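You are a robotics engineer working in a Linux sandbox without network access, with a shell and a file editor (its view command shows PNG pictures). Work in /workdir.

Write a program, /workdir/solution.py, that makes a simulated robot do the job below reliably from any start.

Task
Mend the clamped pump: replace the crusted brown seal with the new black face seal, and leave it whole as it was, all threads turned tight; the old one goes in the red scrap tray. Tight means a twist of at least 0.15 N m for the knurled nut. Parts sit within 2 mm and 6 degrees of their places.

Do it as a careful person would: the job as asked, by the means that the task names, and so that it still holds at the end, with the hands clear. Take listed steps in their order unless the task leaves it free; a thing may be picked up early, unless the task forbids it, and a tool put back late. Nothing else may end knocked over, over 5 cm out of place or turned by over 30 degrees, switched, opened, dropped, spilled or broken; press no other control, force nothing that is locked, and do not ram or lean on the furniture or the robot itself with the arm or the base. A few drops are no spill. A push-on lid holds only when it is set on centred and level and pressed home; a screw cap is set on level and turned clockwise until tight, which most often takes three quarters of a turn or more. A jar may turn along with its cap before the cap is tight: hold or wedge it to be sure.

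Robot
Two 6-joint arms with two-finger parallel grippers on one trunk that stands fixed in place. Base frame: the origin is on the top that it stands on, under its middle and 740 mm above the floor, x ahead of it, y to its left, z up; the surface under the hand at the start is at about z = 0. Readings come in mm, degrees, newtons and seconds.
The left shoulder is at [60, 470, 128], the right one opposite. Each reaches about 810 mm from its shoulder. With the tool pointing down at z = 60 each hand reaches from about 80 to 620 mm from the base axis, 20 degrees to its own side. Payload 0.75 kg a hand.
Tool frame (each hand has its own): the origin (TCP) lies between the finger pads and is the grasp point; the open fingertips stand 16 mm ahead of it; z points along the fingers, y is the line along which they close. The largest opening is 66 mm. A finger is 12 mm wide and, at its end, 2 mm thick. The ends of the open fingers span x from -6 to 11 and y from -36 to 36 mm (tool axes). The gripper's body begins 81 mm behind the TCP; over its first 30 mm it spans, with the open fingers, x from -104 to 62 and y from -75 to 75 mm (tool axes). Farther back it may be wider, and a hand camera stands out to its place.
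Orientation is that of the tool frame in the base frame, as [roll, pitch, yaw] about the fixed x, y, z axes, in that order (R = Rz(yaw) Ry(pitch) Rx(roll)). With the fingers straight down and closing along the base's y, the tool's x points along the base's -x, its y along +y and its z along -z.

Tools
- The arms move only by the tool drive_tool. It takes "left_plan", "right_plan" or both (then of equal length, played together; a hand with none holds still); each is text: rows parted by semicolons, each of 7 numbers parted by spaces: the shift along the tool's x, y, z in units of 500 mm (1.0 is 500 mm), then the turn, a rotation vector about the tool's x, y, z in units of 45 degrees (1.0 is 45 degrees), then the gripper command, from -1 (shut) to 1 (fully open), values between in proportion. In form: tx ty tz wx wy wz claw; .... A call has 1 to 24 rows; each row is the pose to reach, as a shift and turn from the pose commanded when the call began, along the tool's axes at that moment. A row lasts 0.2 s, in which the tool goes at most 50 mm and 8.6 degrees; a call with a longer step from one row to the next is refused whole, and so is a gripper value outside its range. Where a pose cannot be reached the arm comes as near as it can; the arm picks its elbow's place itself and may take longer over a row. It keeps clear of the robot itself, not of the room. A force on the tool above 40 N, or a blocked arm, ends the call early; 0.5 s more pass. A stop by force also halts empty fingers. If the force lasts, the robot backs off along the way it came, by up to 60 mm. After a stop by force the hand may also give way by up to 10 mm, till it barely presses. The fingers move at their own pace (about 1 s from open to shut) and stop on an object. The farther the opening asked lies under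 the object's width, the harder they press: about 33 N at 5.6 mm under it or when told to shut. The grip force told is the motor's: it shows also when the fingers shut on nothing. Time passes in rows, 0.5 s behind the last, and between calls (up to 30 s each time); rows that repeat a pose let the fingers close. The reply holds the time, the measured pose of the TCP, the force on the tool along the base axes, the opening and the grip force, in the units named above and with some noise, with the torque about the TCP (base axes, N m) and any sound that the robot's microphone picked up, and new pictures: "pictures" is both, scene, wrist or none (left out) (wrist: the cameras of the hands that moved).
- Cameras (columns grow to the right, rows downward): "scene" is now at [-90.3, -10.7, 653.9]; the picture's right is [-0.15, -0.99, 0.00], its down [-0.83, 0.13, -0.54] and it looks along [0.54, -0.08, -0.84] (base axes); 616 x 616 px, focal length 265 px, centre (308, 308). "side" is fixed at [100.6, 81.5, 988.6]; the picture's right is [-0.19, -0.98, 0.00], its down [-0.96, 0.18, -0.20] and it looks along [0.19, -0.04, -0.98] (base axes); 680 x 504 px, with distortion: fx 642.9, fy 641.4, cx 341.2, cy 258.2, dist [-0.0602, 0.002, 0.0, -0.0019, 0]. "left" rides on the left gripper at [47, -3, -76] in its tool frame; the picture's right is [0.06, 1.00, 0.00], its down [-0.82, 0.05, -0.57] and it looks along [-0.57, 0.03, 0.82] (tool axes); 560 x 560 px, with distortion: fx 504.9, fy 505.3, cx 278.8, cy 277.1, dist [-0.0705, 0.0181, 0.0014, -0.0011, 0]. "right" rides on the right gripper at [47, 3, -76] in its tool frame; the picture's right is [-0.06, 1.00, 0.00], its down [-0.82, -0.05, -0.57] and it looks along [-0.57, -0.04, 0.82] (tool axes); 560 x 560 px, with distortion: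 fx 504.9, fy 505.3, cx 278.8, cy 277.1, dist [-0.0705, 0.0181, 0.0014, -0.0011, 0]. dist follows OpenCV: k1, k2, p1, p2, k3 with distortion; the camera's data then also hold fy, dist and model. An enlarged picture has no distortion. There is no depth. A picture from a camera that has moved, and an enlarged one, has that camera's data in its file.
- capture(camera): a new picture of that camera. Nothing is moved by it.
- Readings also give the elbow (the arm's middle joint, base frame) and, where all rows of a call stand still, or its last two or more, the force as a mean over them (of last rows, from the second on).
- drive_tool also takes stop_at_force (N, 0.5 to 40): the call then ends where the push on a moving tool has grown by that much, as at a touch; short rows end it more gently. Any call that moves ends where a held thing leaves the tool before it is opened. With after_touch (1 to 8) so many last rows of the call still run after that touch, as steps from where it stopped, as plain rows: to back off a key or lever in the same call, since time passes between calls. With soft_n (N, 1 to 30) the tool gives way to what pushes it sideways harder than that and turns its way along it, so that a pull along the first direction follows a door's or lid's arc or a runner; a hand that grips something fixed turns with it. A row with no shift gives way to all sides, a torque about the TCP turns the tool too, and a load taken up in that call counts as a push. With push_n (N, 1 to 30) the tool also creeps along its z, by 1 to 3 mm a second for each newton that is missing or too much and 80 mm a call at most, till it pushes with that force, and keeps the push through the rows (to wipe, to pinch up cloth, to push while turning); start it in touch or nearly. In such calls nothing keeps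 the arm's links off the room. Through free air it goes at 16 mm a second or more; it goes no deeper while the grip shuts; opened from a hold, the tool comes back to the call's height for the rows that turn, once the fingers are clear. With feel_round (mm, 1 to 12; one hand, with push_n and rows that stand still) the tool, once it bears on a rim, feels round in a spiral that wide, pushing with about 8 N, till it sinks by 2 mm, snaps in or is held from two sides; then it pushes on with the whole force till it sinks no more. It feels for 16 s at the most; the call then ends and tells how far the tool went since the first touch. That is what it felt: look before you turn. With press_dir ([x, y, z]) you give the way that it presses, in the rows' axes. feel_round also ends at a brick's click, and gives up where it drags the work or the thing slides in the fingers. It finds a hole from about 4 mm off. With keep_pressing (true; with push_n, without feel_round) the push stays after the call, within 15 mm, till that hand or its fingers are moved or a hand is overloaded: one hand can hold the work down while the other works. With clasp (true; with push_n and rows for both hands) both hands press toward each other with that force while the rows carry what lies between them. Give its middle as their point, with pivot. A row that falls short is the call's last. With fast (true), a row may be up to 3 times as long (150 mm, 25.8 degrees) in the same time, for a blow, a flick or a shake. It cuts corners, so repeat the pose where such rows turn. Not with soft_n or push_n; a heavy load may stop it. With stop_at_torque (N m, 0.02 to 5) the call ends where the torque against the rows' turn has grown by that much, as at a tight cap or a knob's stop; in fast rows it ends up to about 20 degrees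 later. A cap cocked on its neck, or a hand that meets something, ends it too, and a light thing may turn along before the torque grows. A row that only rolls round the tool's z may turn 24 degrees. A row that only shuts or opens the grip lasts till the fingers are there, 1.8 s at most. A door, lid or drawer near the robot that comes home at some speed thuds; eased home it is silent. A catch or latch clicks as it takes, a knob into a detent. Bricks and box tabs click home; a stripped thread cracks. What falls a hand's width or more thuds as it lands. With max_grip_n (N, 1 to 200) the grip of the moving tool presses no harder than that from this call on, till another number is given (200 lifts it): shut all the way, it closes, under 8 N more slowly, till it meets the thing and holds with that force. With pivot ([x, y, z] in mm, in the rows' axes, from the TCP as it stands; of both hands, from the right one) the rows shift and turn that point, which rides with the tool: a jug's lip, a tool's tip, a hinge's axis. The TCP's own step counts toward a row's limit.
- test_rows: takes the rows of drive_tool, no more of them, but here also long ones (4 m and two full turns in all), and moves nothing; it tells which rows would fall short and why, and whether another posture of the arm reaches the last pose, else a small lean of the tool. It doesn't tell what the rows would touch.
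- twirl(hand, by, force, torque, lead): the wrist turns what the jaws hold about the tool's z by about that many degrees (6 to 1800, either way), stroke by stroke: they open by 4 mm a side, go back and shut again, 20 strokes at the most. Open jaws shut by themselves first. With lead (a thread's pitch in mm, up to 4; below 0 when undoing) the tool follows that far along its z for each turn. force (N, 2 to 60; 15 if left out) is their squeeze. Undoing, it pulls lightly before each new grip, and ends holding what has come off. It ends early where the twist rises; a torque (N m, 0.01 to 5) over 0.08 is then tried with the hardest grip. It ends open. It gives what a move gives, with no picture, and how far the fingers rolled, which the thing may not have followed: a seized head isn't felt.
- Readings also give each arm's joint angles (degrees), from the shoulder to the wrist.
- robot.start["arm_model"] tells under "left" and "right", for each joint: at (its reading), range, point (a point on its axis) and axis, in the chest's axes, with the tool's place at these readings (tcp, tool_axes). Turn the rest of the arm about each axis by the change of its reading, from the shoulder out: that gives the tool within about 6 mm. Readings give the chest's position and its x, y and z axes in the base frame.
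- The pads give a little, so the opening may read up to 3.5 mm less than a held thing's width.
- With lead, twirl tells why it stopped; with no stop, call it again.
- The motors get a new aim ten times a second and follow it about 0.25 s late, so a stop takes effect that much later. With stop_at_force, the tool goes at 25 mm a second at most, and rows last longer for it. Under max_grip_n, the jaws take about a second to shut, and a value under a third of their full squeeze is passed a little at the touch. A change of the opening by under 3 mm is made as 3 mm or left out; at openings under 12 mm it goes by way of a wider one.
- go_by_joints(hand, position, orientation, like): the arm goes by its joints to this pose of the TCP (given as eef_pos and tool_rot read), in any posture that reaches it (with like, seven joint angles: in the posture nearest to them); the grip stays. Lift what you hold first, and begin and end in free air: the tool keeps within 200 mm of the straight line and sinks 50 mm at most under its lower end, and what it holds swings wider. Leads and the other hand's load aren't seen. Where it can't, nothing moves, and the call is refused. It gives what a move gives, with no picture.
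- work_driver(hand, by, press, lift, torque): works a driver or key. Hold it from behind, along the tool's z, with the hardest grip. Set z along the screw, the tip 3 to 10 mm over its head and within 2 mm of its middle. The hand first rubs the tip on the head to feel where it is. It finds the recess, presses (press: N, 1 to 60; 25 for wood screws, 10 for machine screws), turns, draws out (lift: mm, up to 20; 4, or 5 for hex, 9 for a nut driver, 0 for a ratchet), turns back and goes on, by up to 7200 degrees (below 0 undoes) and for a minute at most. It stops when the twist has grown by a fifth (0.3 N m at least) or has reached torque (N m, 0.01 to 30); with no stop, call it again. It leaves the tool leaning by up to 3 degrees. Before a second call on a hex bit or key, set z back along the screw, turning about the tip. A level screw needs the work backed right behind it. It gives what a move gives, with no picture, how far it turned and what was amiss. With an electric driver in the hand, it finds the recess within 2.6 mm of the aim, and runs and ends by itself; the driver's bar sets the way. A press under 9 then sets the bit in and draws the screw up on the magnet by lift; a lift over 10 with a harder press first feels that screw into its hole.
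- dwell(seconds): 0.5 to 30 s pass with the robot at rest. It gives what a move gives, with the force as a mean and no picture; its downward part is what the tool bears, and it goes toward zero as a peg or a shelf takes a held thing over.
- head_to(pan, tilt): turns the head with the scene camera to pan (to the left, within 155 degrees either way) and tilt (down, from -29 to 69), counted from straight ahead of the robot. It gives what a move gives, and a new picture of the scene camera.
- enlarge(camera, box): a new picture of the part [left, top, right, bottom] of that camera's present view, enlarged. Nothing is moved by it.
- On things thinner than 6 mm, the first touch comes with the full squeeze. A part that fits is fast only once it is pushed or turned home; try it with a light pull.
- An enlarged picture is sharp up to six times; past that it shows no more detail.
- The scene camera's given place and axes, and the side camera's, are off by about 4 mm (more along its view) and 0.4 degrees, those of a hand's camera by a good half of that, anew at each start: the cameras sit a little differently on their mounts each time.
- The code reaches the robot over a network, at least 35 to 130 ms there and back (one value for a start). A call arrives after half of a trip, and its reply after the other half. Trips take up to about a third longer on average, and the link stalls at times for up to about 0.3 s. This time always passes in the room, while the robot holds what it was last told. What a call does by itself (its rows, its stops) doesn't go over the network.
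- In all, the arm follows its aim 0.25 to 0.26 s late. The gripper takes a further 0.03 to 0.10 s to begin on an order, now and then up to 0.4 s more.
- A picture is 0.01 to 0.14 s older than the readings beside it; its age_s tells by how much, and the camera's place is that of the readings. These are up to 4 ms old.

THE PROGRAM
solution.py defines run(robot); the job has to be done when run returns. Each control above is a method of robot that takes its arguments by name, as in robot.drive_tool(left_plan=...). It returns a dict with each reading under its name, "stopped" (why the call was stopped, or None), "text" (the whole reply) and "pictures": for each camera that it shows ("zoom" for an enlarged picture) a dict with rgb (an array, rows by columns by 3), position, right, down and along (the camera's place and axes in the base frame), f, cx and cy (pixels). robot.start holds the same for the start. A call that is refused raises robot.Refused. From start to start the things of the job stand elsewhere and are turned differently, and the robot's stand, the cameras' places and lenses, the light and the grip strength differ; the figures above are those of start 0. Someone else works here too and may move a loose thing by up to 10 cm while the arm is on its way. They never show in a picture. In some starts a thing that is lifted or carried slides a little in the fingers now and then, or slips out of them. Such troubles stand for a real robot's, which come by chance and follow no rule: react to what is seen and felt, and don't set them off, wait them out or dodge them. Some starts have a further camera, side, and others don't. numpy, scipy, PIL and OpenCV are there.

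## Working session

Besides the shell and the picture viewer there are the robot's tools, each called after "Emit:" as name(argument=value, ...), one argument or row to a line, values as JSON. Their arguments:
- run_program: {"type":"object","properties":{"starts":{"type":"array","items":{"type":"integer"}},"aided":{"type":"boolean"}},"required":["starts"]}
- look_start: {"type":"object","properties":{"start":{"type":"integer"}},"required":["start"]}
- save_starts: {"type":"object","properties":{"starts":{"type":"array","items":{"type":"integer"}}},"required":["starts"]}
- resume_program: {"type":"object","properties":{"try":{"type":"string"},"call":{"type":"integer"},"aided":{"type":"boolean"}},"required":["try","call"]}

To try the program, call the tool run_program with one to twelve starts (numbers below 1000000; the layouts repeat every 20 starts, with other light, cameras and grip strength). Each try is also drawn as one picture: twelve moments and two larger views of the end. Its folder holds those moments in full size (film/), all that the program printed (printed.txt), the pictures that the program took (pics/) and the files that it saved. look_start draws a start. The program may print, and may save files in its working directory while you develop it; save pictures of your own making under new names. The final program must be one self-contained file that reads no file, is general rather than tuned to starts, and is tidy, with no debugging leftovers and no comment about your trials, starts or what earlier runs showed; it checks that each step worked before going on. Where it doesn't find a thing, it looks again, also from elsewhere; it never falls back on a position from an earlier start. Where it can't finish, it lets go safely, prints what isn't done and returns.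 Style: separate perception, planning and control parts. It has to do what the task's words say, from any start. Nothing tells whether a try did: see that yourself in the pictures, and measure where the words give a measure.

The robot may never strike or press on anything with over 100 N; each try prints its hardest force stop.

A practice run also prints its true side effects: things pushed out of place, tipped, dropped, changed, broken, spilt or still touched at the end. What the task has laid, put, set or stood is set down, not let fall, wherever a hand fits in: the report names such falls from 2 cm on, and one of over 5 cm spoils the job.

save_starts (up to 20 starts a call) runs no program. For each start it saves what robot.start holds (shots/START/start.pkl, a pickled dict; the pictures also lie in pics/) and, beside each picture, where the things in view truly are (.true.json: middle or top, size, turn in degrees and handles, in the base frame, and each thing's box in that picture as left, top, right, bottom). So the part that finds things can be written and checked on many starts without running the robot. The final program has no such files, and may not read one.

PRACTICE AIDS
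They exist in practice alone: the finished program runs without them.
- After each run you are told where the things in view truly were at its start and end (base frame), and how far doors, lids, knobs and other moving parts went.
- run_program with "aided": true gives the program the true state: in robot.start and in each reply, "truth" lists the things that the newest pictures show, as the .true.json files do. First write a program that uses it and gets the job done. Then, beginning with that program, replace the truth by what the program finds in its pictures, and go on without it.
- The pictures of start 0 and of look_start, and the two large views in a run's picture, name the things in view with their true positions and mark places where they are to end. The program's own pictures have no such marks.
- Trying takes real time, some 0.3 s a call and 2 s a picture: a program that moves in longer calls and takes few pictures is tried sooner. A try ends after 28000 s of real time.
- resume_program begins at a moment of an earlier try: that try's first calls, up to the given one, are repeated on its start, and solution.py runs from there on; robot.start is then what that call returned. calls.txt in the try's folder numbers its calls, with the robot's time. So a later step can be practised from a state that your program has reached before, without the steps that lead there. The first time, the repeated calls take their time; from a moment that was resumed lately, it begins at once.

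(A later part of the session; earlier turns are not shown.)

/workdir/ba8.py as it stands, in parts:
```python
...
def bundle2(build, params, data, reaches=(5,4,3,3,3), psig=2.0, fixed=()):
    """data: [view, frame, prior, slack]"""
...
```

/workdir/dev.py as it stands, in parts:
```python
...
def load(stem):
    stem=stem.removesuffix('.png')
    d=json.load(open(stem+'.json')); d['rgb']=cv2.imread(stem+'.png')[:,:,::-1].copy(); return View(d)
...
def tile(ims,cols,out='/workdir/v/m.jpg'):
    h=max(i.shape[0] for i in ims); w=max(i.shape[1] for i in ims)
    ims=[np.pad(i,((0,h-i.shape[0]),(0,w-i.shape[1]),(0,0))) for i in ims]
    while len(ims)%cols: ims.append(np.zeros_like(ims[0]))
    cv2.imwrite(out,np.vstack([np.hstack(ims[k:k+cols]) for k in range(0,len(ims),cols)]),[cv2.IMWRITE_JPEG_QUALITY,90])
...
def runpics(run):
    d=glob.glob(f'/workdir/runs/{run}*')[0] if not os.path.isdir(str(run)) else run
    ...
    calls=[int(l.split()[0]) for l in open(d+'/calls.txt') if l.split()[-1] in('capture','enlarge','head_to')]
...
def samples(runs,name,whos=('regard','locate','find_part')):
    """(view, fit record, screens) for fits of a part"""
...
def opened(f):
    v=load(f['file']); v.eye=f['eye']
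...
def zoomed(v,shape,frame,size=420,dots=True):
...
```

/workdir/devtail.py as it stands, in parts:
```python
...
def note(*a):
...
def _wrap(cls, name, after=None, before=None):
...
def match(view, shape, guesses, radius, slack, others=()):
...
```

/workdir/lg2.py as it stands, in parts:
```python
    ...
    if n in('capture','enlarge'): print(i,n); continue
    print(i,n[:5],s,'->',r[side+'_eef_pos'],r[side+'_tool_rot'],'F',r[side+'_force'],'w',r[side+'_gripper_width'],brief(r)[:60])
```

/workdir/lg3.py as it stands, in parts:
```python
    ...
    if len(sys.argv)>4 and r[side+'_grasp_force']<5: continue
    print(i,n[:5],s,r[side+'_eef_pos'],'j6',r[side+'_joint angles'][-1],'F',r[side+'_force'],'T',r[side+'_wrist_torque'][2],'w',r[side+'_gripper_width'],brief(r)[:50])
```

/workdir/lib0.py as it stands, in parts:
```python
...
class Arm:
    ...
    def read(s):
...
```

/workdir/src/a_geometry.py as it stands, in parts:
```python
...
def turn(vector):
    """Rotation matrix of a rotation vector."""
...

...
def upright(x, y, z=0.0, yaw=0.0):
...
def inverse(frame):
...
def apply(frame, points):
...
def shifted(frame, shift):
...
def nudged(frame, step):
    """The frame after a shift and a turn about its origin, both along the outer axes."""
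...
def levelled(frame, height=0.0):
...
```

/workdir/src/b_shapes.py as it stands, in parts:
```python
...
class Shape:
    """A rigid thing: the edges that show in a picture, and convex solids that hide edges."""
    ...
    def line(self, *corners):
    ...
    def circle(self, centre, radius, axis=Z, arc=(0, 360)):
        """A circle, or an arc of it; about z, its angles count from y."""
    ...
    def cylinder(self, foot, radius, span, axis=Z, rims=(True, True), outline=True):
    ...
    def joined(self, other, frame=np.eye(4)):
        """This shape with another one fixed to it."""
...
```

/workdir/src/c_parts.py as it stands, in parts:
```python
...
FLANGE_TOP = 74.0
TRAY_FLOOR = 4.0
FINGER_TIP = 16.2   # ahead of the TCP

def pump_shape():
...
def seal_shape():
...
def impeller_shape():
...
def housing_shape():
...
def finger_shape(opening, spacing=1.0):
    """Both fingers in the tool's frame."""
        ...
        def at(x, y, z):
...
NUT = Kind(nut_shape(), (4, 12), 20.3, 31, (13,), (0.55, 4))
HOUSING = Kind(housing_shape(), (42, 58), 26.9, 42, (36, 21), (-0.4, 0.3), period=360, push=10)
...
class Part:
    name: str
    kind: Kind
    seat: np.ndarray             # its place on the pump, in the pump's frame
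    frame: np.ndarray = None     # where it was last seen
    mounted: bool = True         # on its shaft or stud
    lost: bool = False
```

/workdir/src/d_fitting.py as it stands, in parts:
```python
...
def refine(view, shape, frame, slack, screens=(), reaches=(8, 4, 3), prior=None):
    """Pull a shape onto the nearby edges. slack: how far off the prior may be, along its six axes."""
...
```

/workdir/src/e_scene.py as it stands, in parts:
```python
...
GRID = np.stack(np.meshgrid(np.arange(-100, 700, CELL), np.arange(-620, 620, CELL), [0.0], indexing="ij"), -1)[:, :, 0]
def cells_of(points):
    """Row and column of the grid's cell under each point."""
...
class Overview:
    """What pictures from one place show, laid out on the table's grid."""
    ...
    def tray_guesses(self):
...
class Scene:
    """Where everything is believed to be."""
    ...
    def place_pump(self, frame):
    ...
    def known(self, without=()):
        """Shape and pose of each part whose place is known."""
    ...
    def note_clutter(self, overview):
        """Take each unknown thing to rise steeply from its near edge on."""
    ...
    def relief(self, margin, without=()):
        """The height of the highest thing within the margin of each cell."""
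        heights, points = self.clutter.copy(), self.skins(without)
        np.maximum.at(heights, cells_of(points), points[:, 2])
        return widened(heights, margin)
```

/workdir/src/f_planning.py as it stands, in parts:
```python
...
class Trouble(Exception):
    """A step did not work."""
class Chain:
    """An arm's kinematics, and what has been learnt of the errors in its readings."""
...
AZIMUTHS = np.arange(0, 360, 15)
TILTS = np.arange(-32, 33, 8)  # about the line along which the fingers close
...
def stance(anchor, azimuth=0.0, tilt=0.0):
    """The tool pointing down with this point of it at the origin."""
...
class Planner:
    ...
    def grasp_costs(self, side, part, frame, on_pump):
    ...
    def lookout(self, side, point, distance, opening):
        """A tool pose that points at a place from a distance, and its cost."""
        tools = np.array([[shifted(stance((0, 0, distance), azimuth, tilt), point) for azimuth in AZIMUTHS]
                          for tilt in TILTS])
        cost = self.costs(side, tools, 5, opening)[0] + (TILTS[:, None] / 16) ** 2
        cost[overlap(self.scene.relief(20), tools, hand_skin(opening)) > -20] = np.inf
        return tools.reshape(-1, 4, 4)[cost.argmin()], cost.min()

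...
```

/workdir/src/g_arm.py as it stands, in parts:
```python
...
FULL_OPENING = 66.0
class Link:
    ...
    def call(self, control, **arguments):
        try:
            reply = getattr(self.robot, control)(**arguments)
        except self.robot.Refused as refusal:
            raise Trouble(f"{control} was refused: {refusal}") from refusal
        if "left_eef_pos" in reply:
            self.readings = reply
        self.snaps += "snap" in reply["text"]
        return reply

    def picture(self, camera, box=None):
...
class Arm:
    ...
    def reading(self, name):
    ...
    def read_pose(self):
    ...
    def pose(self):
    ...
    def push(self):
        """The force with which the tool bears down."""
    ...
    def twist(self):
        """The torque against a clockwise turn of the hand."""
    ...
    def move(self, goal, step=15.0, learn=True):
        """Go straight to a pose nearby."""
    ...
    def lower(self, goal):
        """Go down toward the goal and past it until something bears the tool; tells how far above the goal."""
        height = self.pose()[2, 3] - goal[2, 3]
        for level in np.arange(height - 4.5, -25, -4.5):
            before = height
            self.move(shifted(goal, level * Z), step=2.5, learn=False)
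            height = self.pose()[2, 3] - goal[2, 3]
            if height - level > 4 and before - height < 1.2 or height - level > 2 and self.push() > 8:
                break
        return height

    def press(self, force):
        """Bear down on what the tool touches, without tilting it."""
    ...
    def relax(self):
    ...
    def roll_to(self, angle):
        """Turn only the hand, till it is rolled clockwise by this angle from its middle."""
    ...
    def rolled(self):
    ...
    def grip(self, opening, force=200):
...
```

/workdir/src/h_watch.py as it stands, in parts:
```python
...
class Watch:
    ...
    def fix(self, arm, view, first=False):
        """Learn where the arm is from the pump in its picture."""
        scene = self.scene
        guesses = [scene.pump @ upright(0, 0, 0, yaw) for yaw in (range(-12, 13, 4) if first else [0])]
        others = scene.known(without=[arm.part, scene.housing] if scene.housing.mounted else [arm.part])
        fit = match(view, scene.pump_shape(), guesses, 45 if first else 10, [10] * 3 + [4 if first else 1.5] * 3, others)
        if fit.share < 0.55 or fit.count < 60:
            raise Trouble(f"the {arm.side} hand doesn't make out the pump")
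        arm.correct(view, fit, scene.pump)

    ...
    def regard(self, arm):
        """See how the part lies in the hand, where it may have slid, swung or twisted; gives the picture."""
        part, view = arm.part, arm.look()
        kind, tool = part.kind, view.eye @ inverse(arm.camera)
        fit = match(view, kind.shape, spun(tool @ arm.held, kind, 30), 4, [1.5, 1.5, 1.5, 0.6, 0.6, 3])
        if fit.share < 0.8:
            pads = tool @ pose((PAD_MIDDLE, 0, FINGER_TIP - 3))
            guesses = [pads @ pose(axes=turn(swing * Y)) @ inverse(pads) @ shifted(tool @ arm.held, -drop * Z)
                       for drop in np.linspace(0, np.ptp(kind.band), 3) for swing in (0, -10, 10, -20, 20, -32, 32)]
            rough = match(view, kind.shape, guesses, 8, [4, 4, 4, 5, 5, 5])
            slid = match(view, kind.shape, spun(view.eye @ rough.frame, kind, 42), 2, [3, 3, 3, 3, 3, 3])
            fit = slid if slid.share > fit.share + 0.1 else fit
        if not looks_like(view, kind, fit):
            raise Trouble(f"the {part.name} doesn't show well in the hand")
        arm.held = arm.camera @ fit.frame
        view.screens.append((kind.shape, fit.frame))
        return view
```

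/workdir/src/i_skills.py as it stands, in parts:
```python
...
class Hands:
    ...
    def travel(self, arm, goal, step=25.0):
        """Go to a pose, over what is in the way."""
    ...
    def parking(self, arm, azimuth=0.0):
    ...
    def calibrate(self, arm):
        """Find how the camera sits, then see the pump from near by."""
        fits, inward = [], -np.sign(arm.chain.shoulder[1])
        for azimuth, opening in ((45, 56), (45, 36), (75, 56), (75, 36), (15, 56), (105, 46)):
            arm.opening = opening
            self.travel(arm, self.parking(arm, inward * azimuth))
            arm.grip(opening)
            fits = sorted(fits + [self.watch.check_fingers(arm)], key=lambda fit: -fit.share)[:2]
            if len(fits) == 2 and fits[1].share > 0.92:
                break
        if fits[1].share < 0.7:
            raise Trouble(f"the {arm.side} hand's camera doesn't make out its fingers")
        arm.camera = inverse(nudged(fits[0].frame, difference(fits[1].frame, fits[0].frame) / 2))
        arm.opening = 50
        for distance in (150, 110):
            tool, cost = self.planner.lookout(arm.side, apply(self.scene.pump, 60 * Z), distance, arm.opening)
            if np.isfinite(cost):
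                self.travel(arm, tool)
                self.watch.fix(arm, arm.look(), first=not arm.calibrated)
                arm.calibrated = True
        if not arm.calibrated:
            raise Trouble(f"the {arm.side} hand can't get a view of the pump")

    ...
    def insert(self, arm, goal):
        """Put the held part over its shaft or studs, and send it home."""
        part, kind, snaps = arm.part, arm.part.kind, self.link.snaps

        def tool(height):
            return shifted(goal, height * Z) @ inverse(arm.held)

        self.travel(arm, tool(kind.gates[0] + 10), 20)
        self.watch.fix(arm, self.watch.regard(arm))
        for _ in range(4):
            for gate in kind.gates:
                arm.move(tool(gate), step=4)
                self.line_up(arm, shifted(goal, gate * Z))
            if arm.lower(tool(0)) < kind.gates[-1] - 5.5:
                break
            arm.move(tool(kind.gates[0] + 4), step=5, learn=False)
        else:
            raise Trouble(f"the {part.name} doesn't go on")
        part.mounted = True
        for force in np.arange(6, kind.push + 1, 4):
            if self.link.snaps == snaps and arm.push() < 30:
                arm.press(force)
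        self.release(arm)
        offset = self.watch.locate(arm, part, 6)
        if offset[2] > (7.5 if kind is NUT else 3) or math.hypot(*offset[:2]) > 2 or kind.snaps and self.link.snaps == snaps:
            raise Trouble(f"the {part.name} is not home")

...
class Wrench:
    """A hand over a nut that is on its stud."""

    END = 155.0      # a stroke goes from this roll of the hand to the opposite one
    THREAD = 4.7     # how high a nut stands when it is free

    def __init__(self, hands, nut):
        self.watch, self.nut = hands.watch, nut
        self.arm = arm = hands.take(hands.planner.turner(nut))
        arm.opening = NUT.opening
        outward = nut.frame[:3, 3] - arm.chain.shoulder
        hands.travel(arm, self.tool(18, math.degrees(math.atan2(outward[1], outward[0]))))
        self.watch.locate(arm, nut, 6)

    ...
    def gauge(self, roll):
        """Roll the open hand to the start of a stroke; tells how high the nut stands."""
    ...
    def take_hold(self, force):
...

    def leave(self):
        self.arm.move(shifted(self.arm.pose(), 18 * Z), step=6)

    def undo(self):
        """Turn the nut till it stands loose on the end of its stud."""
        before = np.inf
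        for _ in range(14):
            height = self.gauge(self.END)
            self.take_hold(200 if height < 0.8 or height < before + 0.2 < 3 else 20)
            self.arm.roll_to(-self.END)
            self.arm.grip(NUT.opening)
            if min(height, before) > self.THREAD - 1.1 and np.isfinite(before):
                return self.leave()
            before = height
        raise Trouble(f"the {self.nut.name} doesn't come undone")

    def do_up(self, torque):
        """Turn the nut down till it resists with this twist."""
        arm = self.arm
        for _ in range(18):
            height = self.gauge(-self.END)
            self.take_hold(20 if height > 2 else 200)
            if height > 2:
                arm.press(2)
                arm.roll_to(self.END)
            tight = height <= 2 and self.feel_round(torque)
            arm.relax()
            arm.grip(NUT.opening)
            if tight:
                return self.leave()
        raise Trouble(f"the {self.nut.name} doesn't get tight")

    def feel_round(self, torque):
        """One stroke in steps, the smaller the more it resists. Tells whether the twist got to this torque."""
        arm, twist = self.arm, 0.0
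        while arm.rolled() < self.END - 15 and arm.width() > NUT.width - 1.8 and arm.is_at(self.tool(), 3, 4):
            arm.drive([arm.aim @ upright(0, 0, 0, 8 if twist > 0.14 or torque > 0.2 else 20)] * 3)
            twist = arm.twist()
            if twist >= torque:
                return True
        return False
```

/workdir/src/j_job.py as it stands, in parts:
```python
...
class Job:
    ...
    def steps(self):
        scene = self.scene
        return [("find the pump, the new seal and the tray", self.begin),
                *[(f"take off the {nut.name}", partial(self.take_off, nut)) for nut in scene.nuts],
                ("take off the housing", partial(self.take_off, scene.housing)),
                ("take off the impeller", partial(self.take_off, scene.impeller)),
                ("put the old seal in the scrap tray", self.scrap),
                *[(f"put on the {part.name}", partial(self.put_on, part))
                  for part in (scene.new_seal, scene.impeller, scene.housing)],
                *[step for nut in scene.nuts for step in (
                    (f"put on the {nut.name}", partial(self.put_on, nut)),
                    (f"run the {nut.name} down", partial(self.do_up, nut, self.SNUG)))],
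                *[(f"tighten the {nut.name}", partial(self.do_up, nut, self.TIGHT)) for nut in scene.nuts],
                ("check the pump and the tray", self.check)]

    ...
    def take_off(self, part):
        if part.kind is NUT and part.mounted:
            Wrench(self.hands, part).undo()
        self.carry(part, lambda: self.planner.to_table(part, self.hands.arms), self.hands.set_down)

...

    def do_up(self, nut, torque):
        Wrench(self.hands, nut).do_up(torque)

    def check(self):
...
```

```bash
cd /workdir; python3 - <<'E'
import re
def sub(f,a,b,n=1):
    s=open('src/'+f).read(); assert s.count(a)>=1,(f,a); open('src/'+f,'w').write(s.replace(a,b,n))
sub('c_parts.py','''    lost: bool = False
''','''    lost: bool = False
    rise: float = 0.0            # of a nut on its stud, over its seat
''')
sub('e_scene.py','''        np.maximum.at(heights, cells_of(points), points[:, 2])
''','''        np.maximum.at(heights, cells_of(points), points[:, 2])
        trunk = np.linalg.norm(GRID, axis=2) < 38  # the arms keep clear of more than the mast itself
        heights[trunk] = np.maximum(heights[trunk], 150)
''')
sub('g_arm.py','''np.arange(height - 4.5, -25, -4.5)''','''np.arange(height - 3.5, -25, -3.5)''')
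sub('g_arm.py','''height - level > 4 and before - height < 1.2 or height - level > 2 and self.push() > 8''','''height - level > 4 and before - height < 1 or height - level > 1 and self.push() > 8''')
sub('f_planning.py','''        """A tool pose that points at a place from a distance, and its cost."""
        tools = np.array([[shifted(stance((0, 0, distance), azimuth, tilt), point) for azimuth in AZIMUTHS]
                          for tilt in TILTS])''','''        """A tool pose from which its camera has a place in view at this distance, and its cost."""
        anchor = (15 - 0.42 * distance, 0, distance)
        tools = np.array([[shifted(stance(anchor, azimuth, tilt), point) for azimuth in AZIMUTHS] for tilt in TILTS])''')
sub('h_watch.py','''        guesses = [scene.pump @ upright(0, 0, 0, yaw) for yaw in (range(-12, 13, 4) if first else [0])]
        others = scene.known(without=[arm.part, scene.housing] if scene.housing.mounted else [arm.part])
        fit = match(view, scene.pump_shape(), guesses, 45 if first else 10, [10] * 3 + [4 if first else 1.5] * 3, others)
''','''        shape = scene.pump_shape()
        others = scene.known(without=[arm.part, scene.housing] if scene.housing.mounted else [arm.part])
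        fit = None if first else match(view, shape, [scene.pump], 10, [10, 10, 10, 1.5, 1.5, 1.5], others)
        if first or fit.share < 0.55:
            guesses = [scene.pump @ pose(axes=turn(swing))
                       for swing in itertools.product((0, -4, 4), (0, -4, 4), (0, -5, 5, -10, 10))]
            fit = match(view, shape, guesses, 45, [10, 10, 10, 4, 4, 4], () if first else others)
''')
sub('h_watch.py','''fit = slid if slid.share > fit.share + 0.1 else fit''','''fit = slid if slid.share > fit.share + 0.1 and slid.count > 1.1 * fit.count else fit''')
sub('i_skills.py','''        arm.opening = 50
''','''        arm.opening = FULL_OPENING
''')
s=open('src/i_skills.py').read()
a=s.index('    def do_up(self, torque):')
s=s[:a]+'''    def counted(self, roll):
        """Start a stroke; the nut's rise is kept by counting its turns, unless it is seen to be far from that."""
        miss = self.gauge(roll) - self.nut.rise
        self.nut.rise += miss / 2 if abs(miss) > 1.5 else 0

    def stroke(self, force, turning):
        """Grip the nut, turn it, count how far, and let go. Tells what the turning tells."""
        arm = self.arm
        self.take_hold(force)
        start, outcome = arm.rolled(), turning()
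        self.nut.rise -= self.PITCH * (arm.rolled() - start) / 360
        arm.relax()
        arm.grip(NUT.opening)
        return outcome

    def run_to(self, rise):
        """Turn the nut, where it runs freely, till it stands this high."""
        for _ in range(14):
            way = np.sign(self.nut.rise - rise)
            if abs(self.nut.rise - rise) < 0.1:
                return
            self.counted(-way * self.END)
            self.stroke(20 if way > 0 else 200, partial(self.spin, 360 * (self.nut.rise - rise) / self.PITCH))
        raise Trouble(f"the {self.nut.name} doesn't run on its thread")

    def spin(self, angle):
        self.arm.press(2)
        self.arm.roll_to(np.clip(self.arm.rolled() + angle, -self.END, self.END))

    def tighten(self, torque):
        """Turn the nut down till it resists with this twist."""
        for _ in range(8):
            self.counted(-self.END)
            if self.stroke(200, partial(self.feel_round, torque)):
                return
        raise Trouble(f"the {self.nut.name} doesn't get tight")

'''+s[s.index('    def feel_round'):]
s=s.replace('''    THREAD = 4.7     # how high a nut stands when it is free
''','''    PITCH = 0.8
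''').replace('self.THREAD','THREAD').replace('return self.leave()\n            before','return\n            before')
s=s.replace('''    def leave(self):
        self.arm.move(shifted(self.arm.pose(), 18 * Z), step=6)
''','''    def __enter__(self):
        return self

    def __exit__(self, trouble, *_):
        if not trouble:
            self.arm.move(shifted(self.arm.pose(), 18 * Z), step=6)
''')
s=s.replace('''        part.mounted = True
        for force''','''        part.mounted, part.rise = True, THREAD * (kind is NUT)
        for force''')
open('src/i_skills.py','w').write(s)
sub('c_parts.py','''TRAY_FLOOR = 4.0
''','''THREAD = 4.8        # how high a nut stands over its seat when it is free
TRAY_FLOOR = 4.0
''')
sub('j_job.py','''                *[(f"put on the {part.name}", partial(self.put_on, part))
                  for part in (scene.new_seal, scene.impeller, scene.housing)],
                *[step for nut in scene.nuts for step in (
                    (f"put on the {nut.name}", partial(self.put_on, nut)),
                    (f"run the {nut.name} down", partial(self.do_up, nut, self.SNUG)))],
                *[(f"tighten the {nut.name}", partial(self.do_up, nut, self.TIGHT)) for nut in scene.nuts],
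''','''                *[(f"put on the {part.name}", partial(self.put_on, part))
                  for part in (scene.new_seal, scene.impeller, scene.housing, first)],
                (f"run the {first.name} down", self.run_down),
                (f"put on the {second.name}", partial(self.put_on, second)),
                (f"turn the {second.name} snug", self.make_snug),
                *[(f"tighten the {nut.name}", partial(self.tighten, nut)) for nut in scene.nuts],
''')
sub('j_job.py','''        scene = self.scene
        return [''','''        scene, (first, second) = self.scene, self.scene.nuts
        return [''')
sub('j_job.py','''            Wrench(self.hands, part).undo()
''','''            with Wrench(self.hands, part) as wrench:
                wrench.undo()
''')
sub('j_job.py','''    def do_up(self, nut, torque):
        Wrench(self.hands, nut).do_up(torque)
''','''    def run_down(self):
        """The first nut stops just short of its ear: pressing on it alone would tip the housing."""
        with Wrench(self.hands, self.scene.nuts[0]) as wrench:
            wrench.run_to(0.35)

    def make_snug(self):
        first, second = self.scene.nuts
        with Wrench(self.hands, second) as wrench:
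            wrench.run_to(min(second.rise, 0.65))
            wrench.tighten(self.SNUG)
        if second.rise > first.rise + 0.8:
            with Wrench(self.hands, first) as wrench:
                wrench.run_to(first.rise + 0.5)
            raise Trouble("the housing sits askew")

    def tighten(self, nut):
        with Wrench(self.hands, nut) as wrench:
            wrench.tighten(self.TIGHT)
''')
E
cat >> devtail.py <<'E'
_wrap(Wrench, 'stroke', lambda r, w, *a: note('  rise', round(w.nut.rise, 2)))
try: exec(open('/workdir/devextra.py').read())
except FileNotFoundError: pass
E
cat > devextra.py <<'E'
_shown = set()
def _show(r, hands, arm, part, grasp):
    if part.kind in _shown: return
    _shown.add(part.kind)
    link = hands.link; other = hands.arms['right' if arm.side == 'left' else 'left']; s = 1 if arm.side == 'left' else -1
    hands.travel(arm, hands.parking(arm))
    backs = [(a, a.read_pose(), a.reading('joint angles')) for a in (other, arm)]
    def go(a, T, like=None):
        link.call('go_by_joints', hand=a.side, position=T[:3, 3].tolist(), orientation=Rotation.from_matrix(T[:3, :3]).as_euler('xyz', True).tolist(), **({'like': like} if like else {}))
    def level(p, way, pitch=0):  # tool z along way*y, camera on top
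        z = np.array([0, way, 0.]); x = Z; return pose(p, np.column_stack([x, np.cross(z, x), z]) @ turn(pitch * Y))
    try:
        d = 30 if part.kind is HOUSING else 0
        go(arm, level((330, s * 60, 330), -s)); go(other, level((330, -s * (30 + d), 350), s))
        note('SHOW', part.name, arm.side, arm.held.tolist())
        link.picture(other.side)
        go(other, level((330, -s * (40 + d), 400), s)); link.picture(other.side)
        go(arm, level((330, s * 60, 345), -s, -35)); link.picture(other.side)
    except Trouble as t: note('SHOWFAIL', t)
    for a, T, like in backs: go(a, T, like); a.anchor()
_wrap(Hands, 'pick', _show)
E
./build.sh dev
```

```text
1792 solution.py
```

Emit:
run_program(
  starts=[48,59],
  aided=true,
)

```text
start 48: the program ran to its end; ended at 1065 s after 683 calls; force stops 0; side effects: none; picture: runs/024_start48/film.png
truly, at the start (base frame, mm): black face seal middle [353.0, 274.0, 6.0], turned -19.0 degrees; pump housing middle [272.0, 150.0, 105.0], turned -90.0 degrees; pump impeller middle [285.0, 150.0, 96.0], turned -90.0 degrees; knurled nut middle [285.0, 196.0, 118.0], turned -90.0 degrees; knurled nut middle [285.0, 104.0, 118.0], turned -90.0 degrees; scrap top [225.0, -130.0, 4.0], turned -90.0 degrees; leaflet middle [560.0, 110.0, 133.0], turned -72.0 degrees; parts bin middle [575.0, -410.0, 63.0], turned -93.0 degrees; pipe elbow middle [615.0, 570.0, 24.0], turned -60.0 degrees
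truly, at the end (base frame, mm): black face seal middle [285.0, 150.0, 80.0], turned -171.0 degrees; pump housing middle [272.0, 150.0, 105.0], turned -90.0 degrees; pump impeller middle [285.0, 150.0, 96.0], turned -90.0 degrees; knurled nut middle [285.0, 196.0, 118.0], turned -145.0 degrees; knurled nut middle [285.0, 104.0, 118.0], turned 161.0 degrees; crusted brown seal middle [223.0, -129.0, 10.0], turned -108.0 degrees; scrap top [225.0, -130.0, 4.0], turned -90.0 degrees; red scrap tray middle [225.0, -130.0, 14.0], turned -90.0 degrees; parts bin middle [575.0, -410.0, 63.0], turned -93.0 degrees
solution.py:1746: UserWarning: Gimbal lock detected. Setting third angle to zero since it is not possible to uniquely determine all angles.
  if after: after(r, *a, **k)
The pump is mended.
real 828 cpu 28 calls 683

start 59: the program ran to its end; ended at 538 s after 329 calls; force stops 0; side effects: none; picture: runs/024_start59/film.png
truly, at the start (base frame, mm): black face seal middle [91.0, 53.0, 6.0], turned -13.0 degrees; pump housing middle [172.0, 100.0, 105.0], turned -90.0 degrees; pump impeller middle [185.0, 100.0, 96.0], turned -90.0 degrees; knurled nut middle [185.0, 146.0, 118.0], turned -90.0 degrees; knurled nut middle [185.0, 54.0, 118.0], turned -90.0 degrees; scrap top [125.0, -180.0, 4.0], turned -90.0 degrees; leaflet middle [428.0, 68.0, 133.0], turned -86.0 degrees; parts bin middle [475.0, -460.0, 63.0], turned -93.0 degrees
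truly, at the end (base frame, mm): black face seal middle [91.0, 53.0, 6.0], turned -13.0 degrees; pump housing middle [102.0, 258.0, 31.0], turned -90.0 degrees; pump impeller middle [74.0, 138.0, 10.0], turned -105.0 degrees; knurled nut middle [214.0, 260.0, 6.0], turned -114.0 degrees; knurled nut middle [235.0, -20.0, 6.0], turned -138.0 degrees; crusted brown seal middle [124.0, -178.0, 10.0], turned -108.0 degrees; scrap top [125.0, -179.0, 4.0], turned -90.0 degrees; parts bin middle [475.0, -460.0, 63.0], turned -93.0 degrees; red scrap tray middle [125.0, -179.0, 14.0], turned -90.0 degrees; pipe elbow middle [515.0, 520.0, 24.0], turned -60.0 degrees; leaflet middle [428.0, 68.0, 133.0], turned -86.0 degrees; hose clip middle [475.0, 660.0, 6.0], turned -20.0 degrees
solution.py:1746: UserWarning: Gimbal lock detected. Setting third angle to zero since it is not possible to uniquely determine all angles.
  if after: after(r, *a, **k)
  there is no way to carry the new seal
  there is no way to carry the new seal
  there is no way to carry the new seal
  there is no way to carry the new seal
  there is no way to carry the new seal
Could not put on the new seal: it didn't work in several tries.
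Not done: put on the new seal; put on the impeller; put on the housing; put on the left nut; run the left nut down; put on the right nut; turn the right nut snug; tighten the left nut; tighten the right nut; check the pump and the tray.
real 387 cpu 19 calls 329
```

```bash
cd /workdir; grep -h "rise\|gauge\|STEP" runs/024_start48/notes.txt | tail -52 | awk '{$1="";$2="";printf "%s;",$0}' | fold -w 200; echo; grep -h "SHOW" runs/024*/notes.txt | cut -c1-60
cat > rp.py <<'E'
import sys; from dev import *
from j_job import *
def rebuild(run,call=None):
    d=glob.glob('runs/'+run+'*')[0]; start,log=pickle.load(open(d+'/log.pkl','rb')); P=runpics(d)
    fits=[f for f in pickle.load(open(d+'/fits.pkl','rb')) if call is None or f['n']<=call]
    sc=Scene(); sc.place_pump(fits[-1]['pump'])
    for p,(n,m,l,fr) in zip(sc.parts,fits[-1]['state']): p.mounted,p.lost,p.frame=m,l,fr
    zs=[c for c in P if P[c].endswith('zoom.png') and (call is None or c<=call) and c-1 in P and P[c-1].endswith('zoom.png') and np.ptp(log[c-1][1]['box'][::2])>150]
    ov=Overview([load(P[zs[-1]-1]),load(P[zs[-1]])]); sc.tray=ov.tray_guesses()[0]; sc.note_clutter(ov)
    return sc,Planner(sc,{s:Chain(start,s) for s in('left','right')}),ov
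if __name__=='__main__':
    sc,pl,ov=rebuild(sys.argv[1]); p=sc.new_seal
    for s in ('left','right'): print(pl.grasp_costs(s,p,p.frame,False)[0].round(0))
    r=np.clip(sc.relief(2)*1.5,0,255).astype(np.uint8)
    tile([cv2.resize(x[::-1,::-1],None,fx=1.3,fy=1.3) for x in (ov.colours[...,::-1].astype(np.uint8),cv2.cvtColor(r,cv2.COLOR_GRAY2BGR))],2)
E
python3 rp.py 024_start59
```

```text
  gauge 1.86;  gauge 2.81;  gauge 3.68;  gauge 4.15;  gauge 4.69;  STEP take_off ['housing'];  STEP take_off ['impeller'];  STEP scrap [];  STEP put_on ['new seal'];  STEP put_on ['impeller'];  STEP p
ut_on ['housing'];  STEP put_on ['left nut'];  STEP run_down [];  gauge 5.53;  rise 4.11;  gauge 4.77;  rise 3.43;  gauge 4.21;  rise 2.74;  gauge 3.51;  rise 2.05;  gauge 2.58;  rise 1.37;  gauge 2.2
4;  rise 0.68;  gauge 1.24;  rise 0.35;  STEP put_on ['right nut'];  STEP make_snug [];  gauge 4.85;  rise 4.11;  gauge 4.42;  rise 3.43;  gauge 3.66;  rise 2.74;  gauge 3.03;  rise 2.06;  gauge 1.93;
  rise 1.37;  gauge 1.43;  rise 0.68;  gauge 0.61;  rise 0.02;  gauge 0.06;  rise -0.13;  STEP tighten ['left nut'];  gauge 0.7;  rise -0.05;  STEP tighten ['right nut'];  gauge 0.23;  rise -0.15;  ST
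EP check [];
94 161 SHOW left nut left [[-0.5021652177395817, 0.864764361
214 365 SHOW housing left [[-0.5025181923047888, 0.864563403
247 417 SHOW impeller left [[-0.2649936969989586, 0.96424492
283 477 SHOW old seal left [[-0.2500229423625997, 0.92948974
322 542 SHOW new seal left [[-0.0020919185181240067, -0.9894
92 160 SHOW left nut left [[-0.5003457557739844, 0.865794403
207 360 SHOW housing left [[-0.2594212552356782, 0.965763862
244 418 SHOW impeller left [[-0.7050855859658176, 0.70906492
296 501 SHOW old seal right [[0.24785869952239453, -0.927558
[[inf inf inf inf inf inf inf inf inf inf inf inf inf inf inf inf inf inf inf inf inf inf inf inf]
 [inf inf inf inf inf inf inf inf inf inf inf inf inf inf inf inf inf inf inf inf inf inf inf inf]
 [inf inf inf inf inf inf inf inf inf inf inf inf inf inf inf inf inf inf inf inf inf inf inf inf]
 [inf inf inf inf inf inf inf inf inf inf inf inf inf inf inf inf inf inf inf inf inf inf inf inf]
 [inf inf inf inf inf inf inf inf inf inf inf inf inf inf inf inf inf inf inf inf inf inf inf inf]
 [inf inf inf inf inf inf inf inf inf inf inf inf inf inf inf inf inf inf inf inf inf inf inf inf]
 [inf inf inf inf inf inf inf inf inf inf inf inf inf inf inf inf inf inf inf inf inf inf inf inf]
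 [inf inf inf inf inf inf inf inf inf inf inf inf inf inf inf inf inf inf inf inf inf inf inf inf]
 [inf inf inf inf inf inf inf inf inf inf inf inf inf inf inf inf inf inf inf inf inf inf inf inf]]
[[inf inf inf inf inf inf inf inf inf inf inf inf inf inf inf inf inf inf inf inf inf inf inf inf]
 [inf inf inf inf inf inf inf inf inf inf inf inf inf inf inf inf inf inf inf inf inf inf inf inf]
 [inf inf inf inf inf inf inf inf inf inf inf inf inf inf inf inf inf inf inf inf inf inf inf inf]
 [inf inf inf inf inf inf inf inf inf inf inf inf inf inf inf inf inf inf inf inf inf inf inf inf]
 [inf inf inf inf inf inf inf inf inf inf inf inf inf inf inf inf inf inf inf inf inf inf inf inf]
 [inf inf inf inf inf inf inf inf inf inf inf inf inf inf inf inf inf inf inf inf inf inf inf inf]
 [inf inf inf inf inf inf inf inf inf inf inf inf inf inf inf inf inf inf inf inf inf inf inf inf]
 [inf inf inf inf inf inf inf inf inf inf inf inf inf inf inf inf inf inf inf inf inf inf inf inf]
 [inf inf inf inf inf inf inf inf inf inf inf inf inf inf inf inf inf inf inf inf inf inf inf inf]]
```

View /workdir/v/m.jpg

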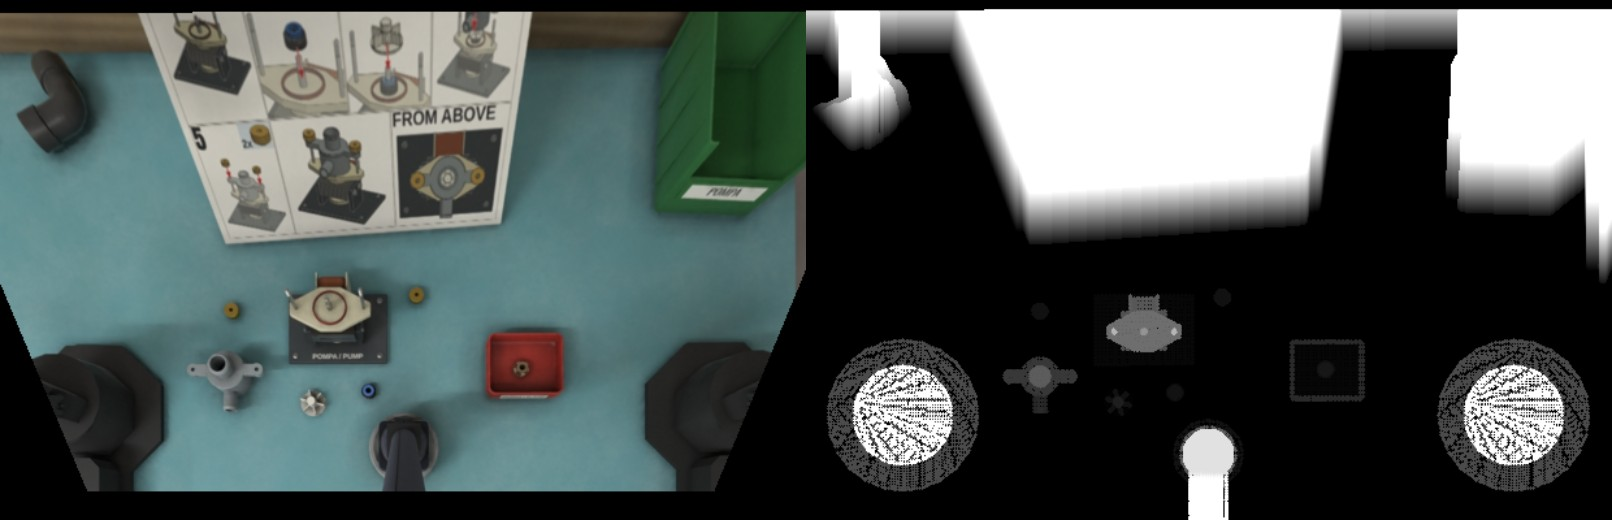

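```bash
cd /workdir; python3 - <<'E'
from dev import *
p=runpics('024_start48'); ims=[]
for c in (94,214,247,283,322):
    ks=[k for k in sorted(p) if k>c][:3]; print(ks)
    for k in ks:
        im=cv2.imread(p[k]); im=(255*(im/255.)**0.7).astype(np.uint8); ims.append(cv2.resize(im,(400,400),interpolation=cv2.INTER_AREA))
ims=[ims[3*i+j] for j in range(3) for i in range(5)]
tile(ims,5)
E
```

```text
[95, 97, 99]
[215, 217, 219]
[248, 250, 252]
[284, 286, 288]
[323, 325, 327]
```

View /workdir/v/m.jpg

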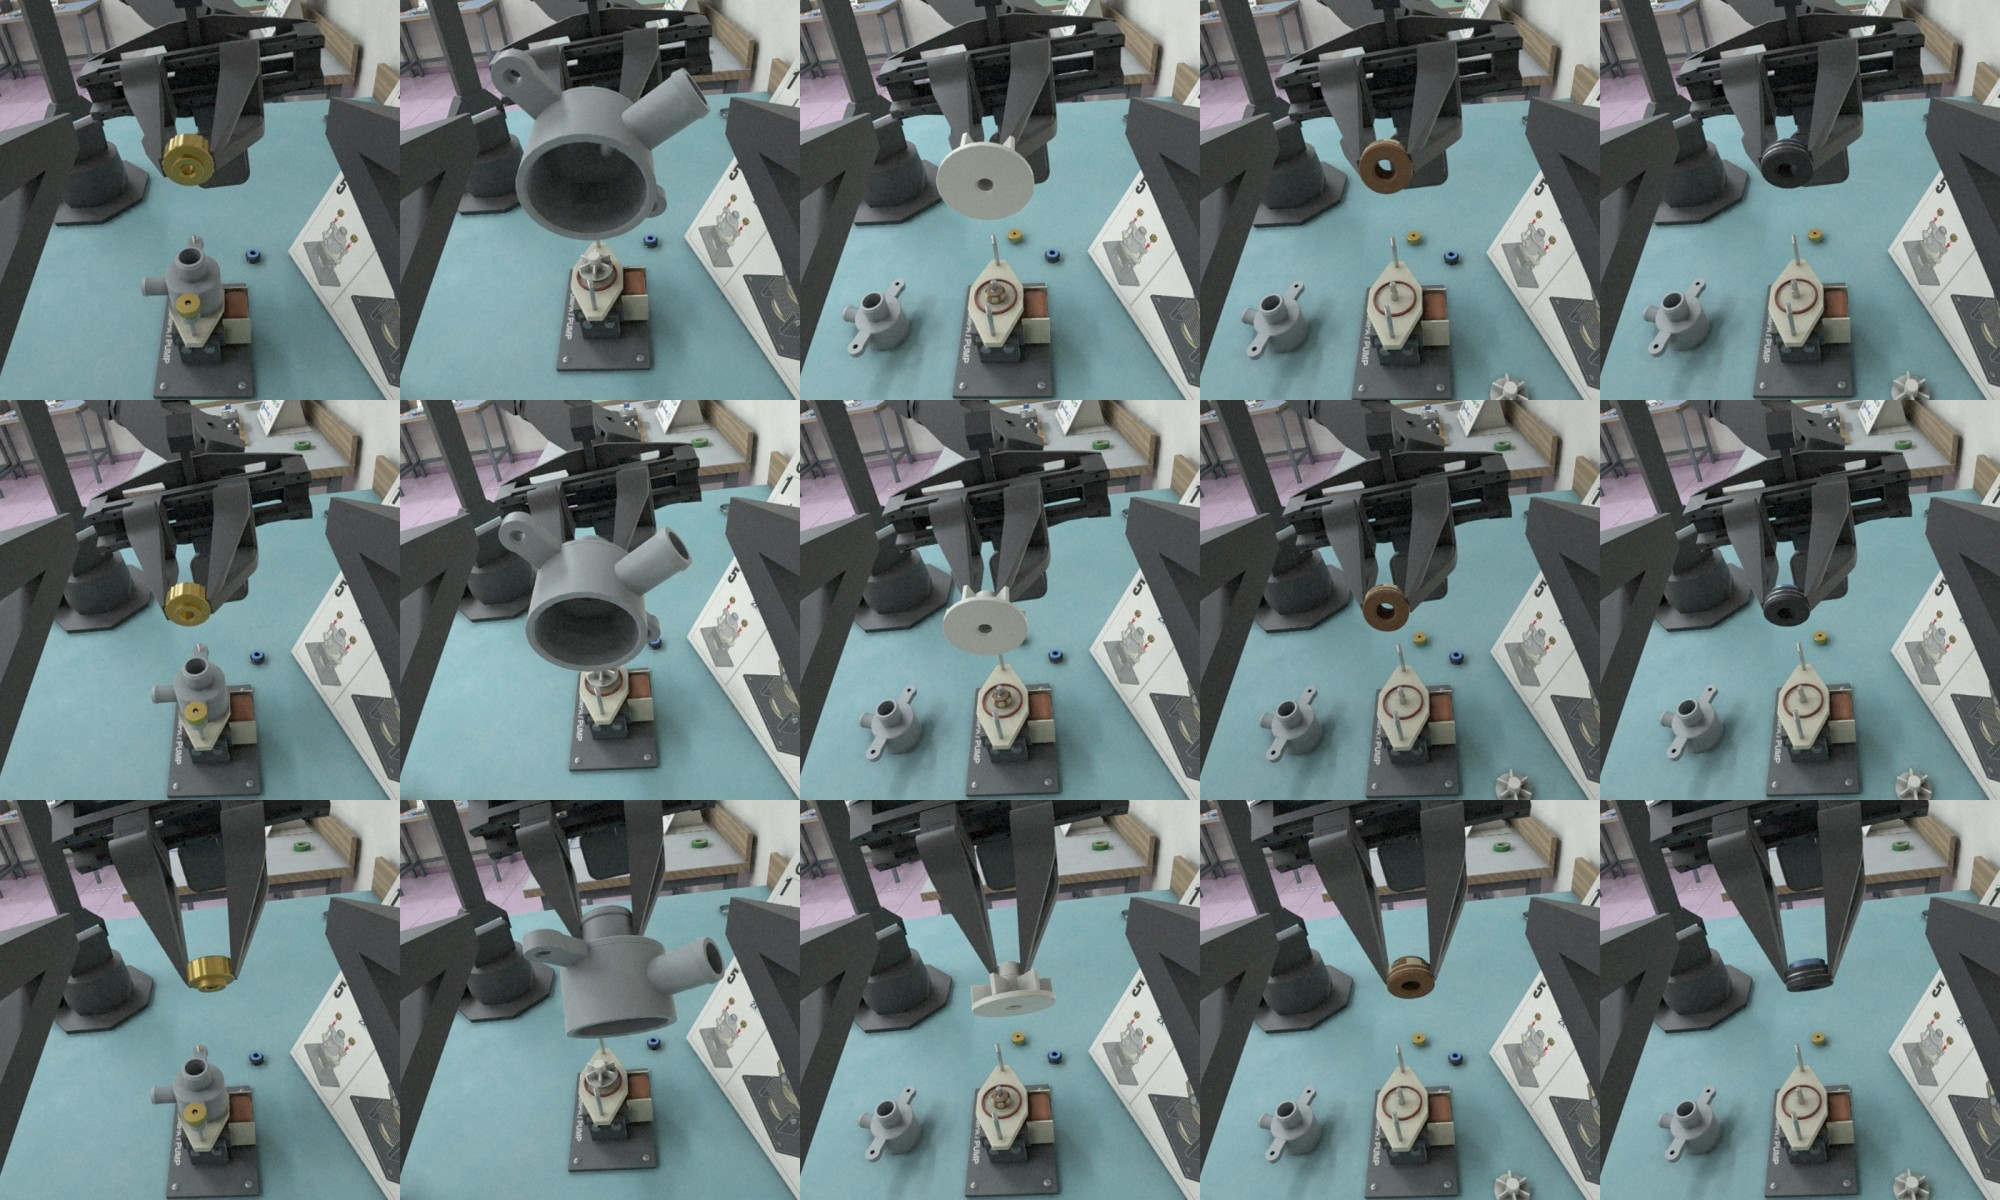

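```bash
cd /workdir; cat ba8.py | head -40; cat > und.py <<'E'
import re,ast; from dev import *
from h_watch import *
def unders(name):
    out=[]
    for run in ('024_start48','024_start59'):
        d='runs/'+run; P=runpics(d); start,log=pickle.load(open(d+'/log.pkl','rb'))
        for l in open(d+'/notes.txt'):
            if ' SHOW ' in l and name in l:
                c=int(l.split()[0]); held=np.array(ast.literal_eval(l[l.index('[['):])); side=l[:l.index('[[')].split()[-1]
                for k in [k for k in sorted(P) if k>c][:3]:
                    v=load(P[k]); r=log[k-2][2]
                    T=pose(r[side+'_eef_pos'],Rotation.from_euler('xyz',r[side+'_tool_rot'],True).as_matrix())
                    out.append((v,T@held,T,r[side+'_gripper_width']))
    return out
E
```

```text
from dev import *
def bundle2(build, params, data, reaches=(5,4,3,3,3), psig=2.0, fixed=()):
    """data: [view, frame, prior, slack]"""
    params=dict(params); p0=dict(params); free=[k for k in params if k not in fixed]
    for reach in reaches:
        shape=build(params); alts=[build({**params,k:params[k]+1e-3}) for k in free]
        H=np.eye(len(free))/psig**2; g=np.array([p0[k]-params[k] for k in free])/psig**2; shares=[]; devs=[]
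        for d in data:
            v,fr,prior,sl=d[:4]
            f=refine(v,shape,fr,sl,v.screens,reaches=(reach,reach),prior=prior); d[1]=fr=f.frame; shares.append(f.share); devs.append(difference(inverse(prior)@fr,np.eye(4)))
            eye=inverse(fr)[:3,3]; allp,_=shape.edges(eye)
            pts,px,n=visible_edges(v,shape,fr,v.screens)
            if len(pts)<8: continue
            idx=((allp[None]-pts[:,None])**2).sum(2).argmin(1)
            off,st=v.crossings(px,n,reach); w=st*np.exp(-0.5*(off/(reach*0.35))**2); w/=w.sum(1,keepdims=True)+0.25
            W=w.sum(1); r=(w*off).sum(1)/np.maximum(W,1e-9); W=W*0.25/max(reach*.25,.7)**2
            Jp=edge_jacobian(v,fr,pts,n); Jq=np.zeros((len(pts),len(free)))
            for j,a in enumerate(alts):
                ap,_=a.edges(eye)
                if len(ap)==len(allp): Jq[:,j]=((v.project(apply(fr,ap[idx]))-px)*n).sum(1)/1e-3
            S=np.diag(1/np.array(sl,float)**2); drift=difference(inverse(fr)@prior,np.eye(4))
            A=Jp.T@(W[:,None]*Jp)+S; B=Jp.T@(W[:,None]*Jq); Ai=np.linalg.inv(A)
            H+=Jq.T@(W[:,None]*Jq)-B.T@Ai@B; g+=Jq.T@(W*r)-B.T@Ai@(Jp.T@(W*r)+S@drift)
        for k,x in zip(free,np.linalg.solve(H,g)): params[k]+=x
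    sd=np.sqrt(np.diag(np.linalg.inv(H)))
    print('share',np.mean(shares).round(3),np.min(shares).round(2),' '.join(f'{k}={params[k]:.2f}({s:.2f})' for k,s in zip(free,sd)))
    return params
def gather(name,pname,seatz,most=60,runs=('021','022')):
    data=[]
    S=samples(runs,name,('regard','locate'))
    for f in S:
        v=opened(f); back=inverse(v.eye); w=v.eye@f['frame']
        if f['share']<0.6: continue
        rel=inverse(f['pump'])@w
        if f['who']=='locate' and abs(rel[2,3]-seatz)<3.5:
            tag='seat'; y=round(rel[1,3]/46)*46; prior=f['pump']@upright(0,y,seatz,yaw_of(rel)); sl=[1,1,.25,.25,.25,3]
            if name in('old','new'): v.screens=v.screens+[(BORE_TOP,back@f['pump'])]
        elif f['who']=='locate':
            tag='table'; prior=levelled(w,0 if w[2,3]<2.5 else 4); sl=[3,3,1.5,.4,.4,3]
        else:
```

```bash
cd /workdir; cat > ba9.py <<'E'
import sys; from und import *
src=open('ba8.py').read(); exec(src[:src.index('def gather')])
def nut(p):
    s=Shape(1.0); s.cylinder((0,0,0),p['r'],(p['z0'],p['z1']),rims=(True,False)); s.cylinder((0,0,0),p['rt'],(p['z1'],12),rims=(False,True),outline=False)
    s.circle((0,0,12),p['h']); s.cylinder((0,0,0),p['rb'],(p['zb'],p['z0']),rims=(True,False)); s.circle((0,0,p['zb']),p['h']); return s
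def housing(p):
    s=housing_shape(); s.circle((0,0,0),p['ri']); s.circle((-p['xs'],0,18.9),p['rs'],-X); s.circle((-p['xs'],0,18.9),p['ro'],-X)
    for side in(-1,1): s.circle((0,side*46,30.4),2.9)
    return s
def imp(p):
    s=impeller_shape(); s.circle((0,0,p['z']),p['r']); s.circle((0,0,p['z']),p['h'])
    s.cones.append((np.array([0,0,12.2]),Z,5.8,8.5))
    for a in range(30,360,60): s.line(*apply(upright(0,0,0,a),[(18.5,0,3),(18.5,0,12)]))
    return s
def seal(p):
    s=seal_shape(); s.cylinder((0,0,0),p['r'],(p['z'],1),rims=(True,False),outline=False); s.circle((0,0,p['z']),p['h']); return s
for name,build,p in (('nut',nut,dict(r=10.85,z0=3.8,z1=11.3,rt=10.3,h=2.83,rb=6,zb=0)),('housing',housing,dict(ri=24,xs=54.1,rs=7,ro=9.7)),('impeller',imp,dict(r=18.8,z=0,h=3.2)),('seal',seal,dict(r=10.2,z=0,h=4.3))):
    if name not in sys.argv: continue
    data=[]
    for v,G,T,w in unders(name):
        sh=build(p); both=sh.joined(finger_shape(w),inverse(G)@T)
        gs=[G@pose(axes=turn((0,0,0)))]+[nudged(G,np.r_[0,0,0,np.array(s)]) for s in ((5,0,0),(-5,0,0),(0,0,5),(0,0,-5),(0,6,0),(0,-6,0))]
        f=match(v,both,gs,35,[10,10,10,4,4,4]); v.screens=[(finger_shape(w),f.frame@inverse(G)@T)]
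        f=refine(v,sh,f.frame,[3,3,3,3,3,3],v.screens); data.append([v,f.frame,f.frame,[5,5,5,4,4,4]])
    n=len(data)
    if name=='nut':
        S=[f for f in samples(['023_start5[0-7]'],'nut',('regard','locate')) if f['share']>0.8 and not(f['who']=='regard' and '57' in f['run'])]
        R=[f for f in S if f['who']=='regard'][::2][:40]; L=[f for f in S if f['who']=='locate' and (f['eye']@f['frame'])[2,3]<8][::2][:30]
        for f in L:
            v=opened(f); pr=inverse(v.eye)@levelled(v.eye@f['frame']); data.append([v,f['frame'],pr,[3,3,1,.4,.4,3]])
        for f in R:
            v=opened(f); w=v.eye@f['frame']; pr=inverse(v.eye)@levelled(w,w[2,3]); data.append([v,f['frame'],pr,[2,2,1,.6,.6,3]])
    p=bundle2(build,p,data,psig=0.7); sh=build(p)
    pick=data[:6]+data[n::6][:12]
    tile([zoomed(d[0],sh,d[1],300) for d in pick],6,f'/workdir/v/{name}.jpg')
E
python3 ba9.py nut housing impeller seal; python3 -c "
import cv2,numpy as np
cv2.imwrite('v/m.jpg',np.vstack([cv2.imread(f'v/{n}.jpg') for n in ('nut','housing','impeller','seal')]))"
```

```text
share 0.886 0.71 r=10.76(0.02) z0=2.95(0.07) z1=11.30(0.70) rt=10.59(0.02) h=2.86(0.01) rb=6.57(0.06) zb=0.04(0.12)
share 0.732 0.43 ri=23.85(0.04) xs=54.49(0.07) rs=7.02(0.17) ro=9.40(0.15)
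share 0.837 0.69 r=19.08(0.05) z=-0.11(0.08) h=2.96(0.07)
share 0.874 0.8 r=10.89(0.04) z=0.91(0.06) h=4.16(0.05)
```

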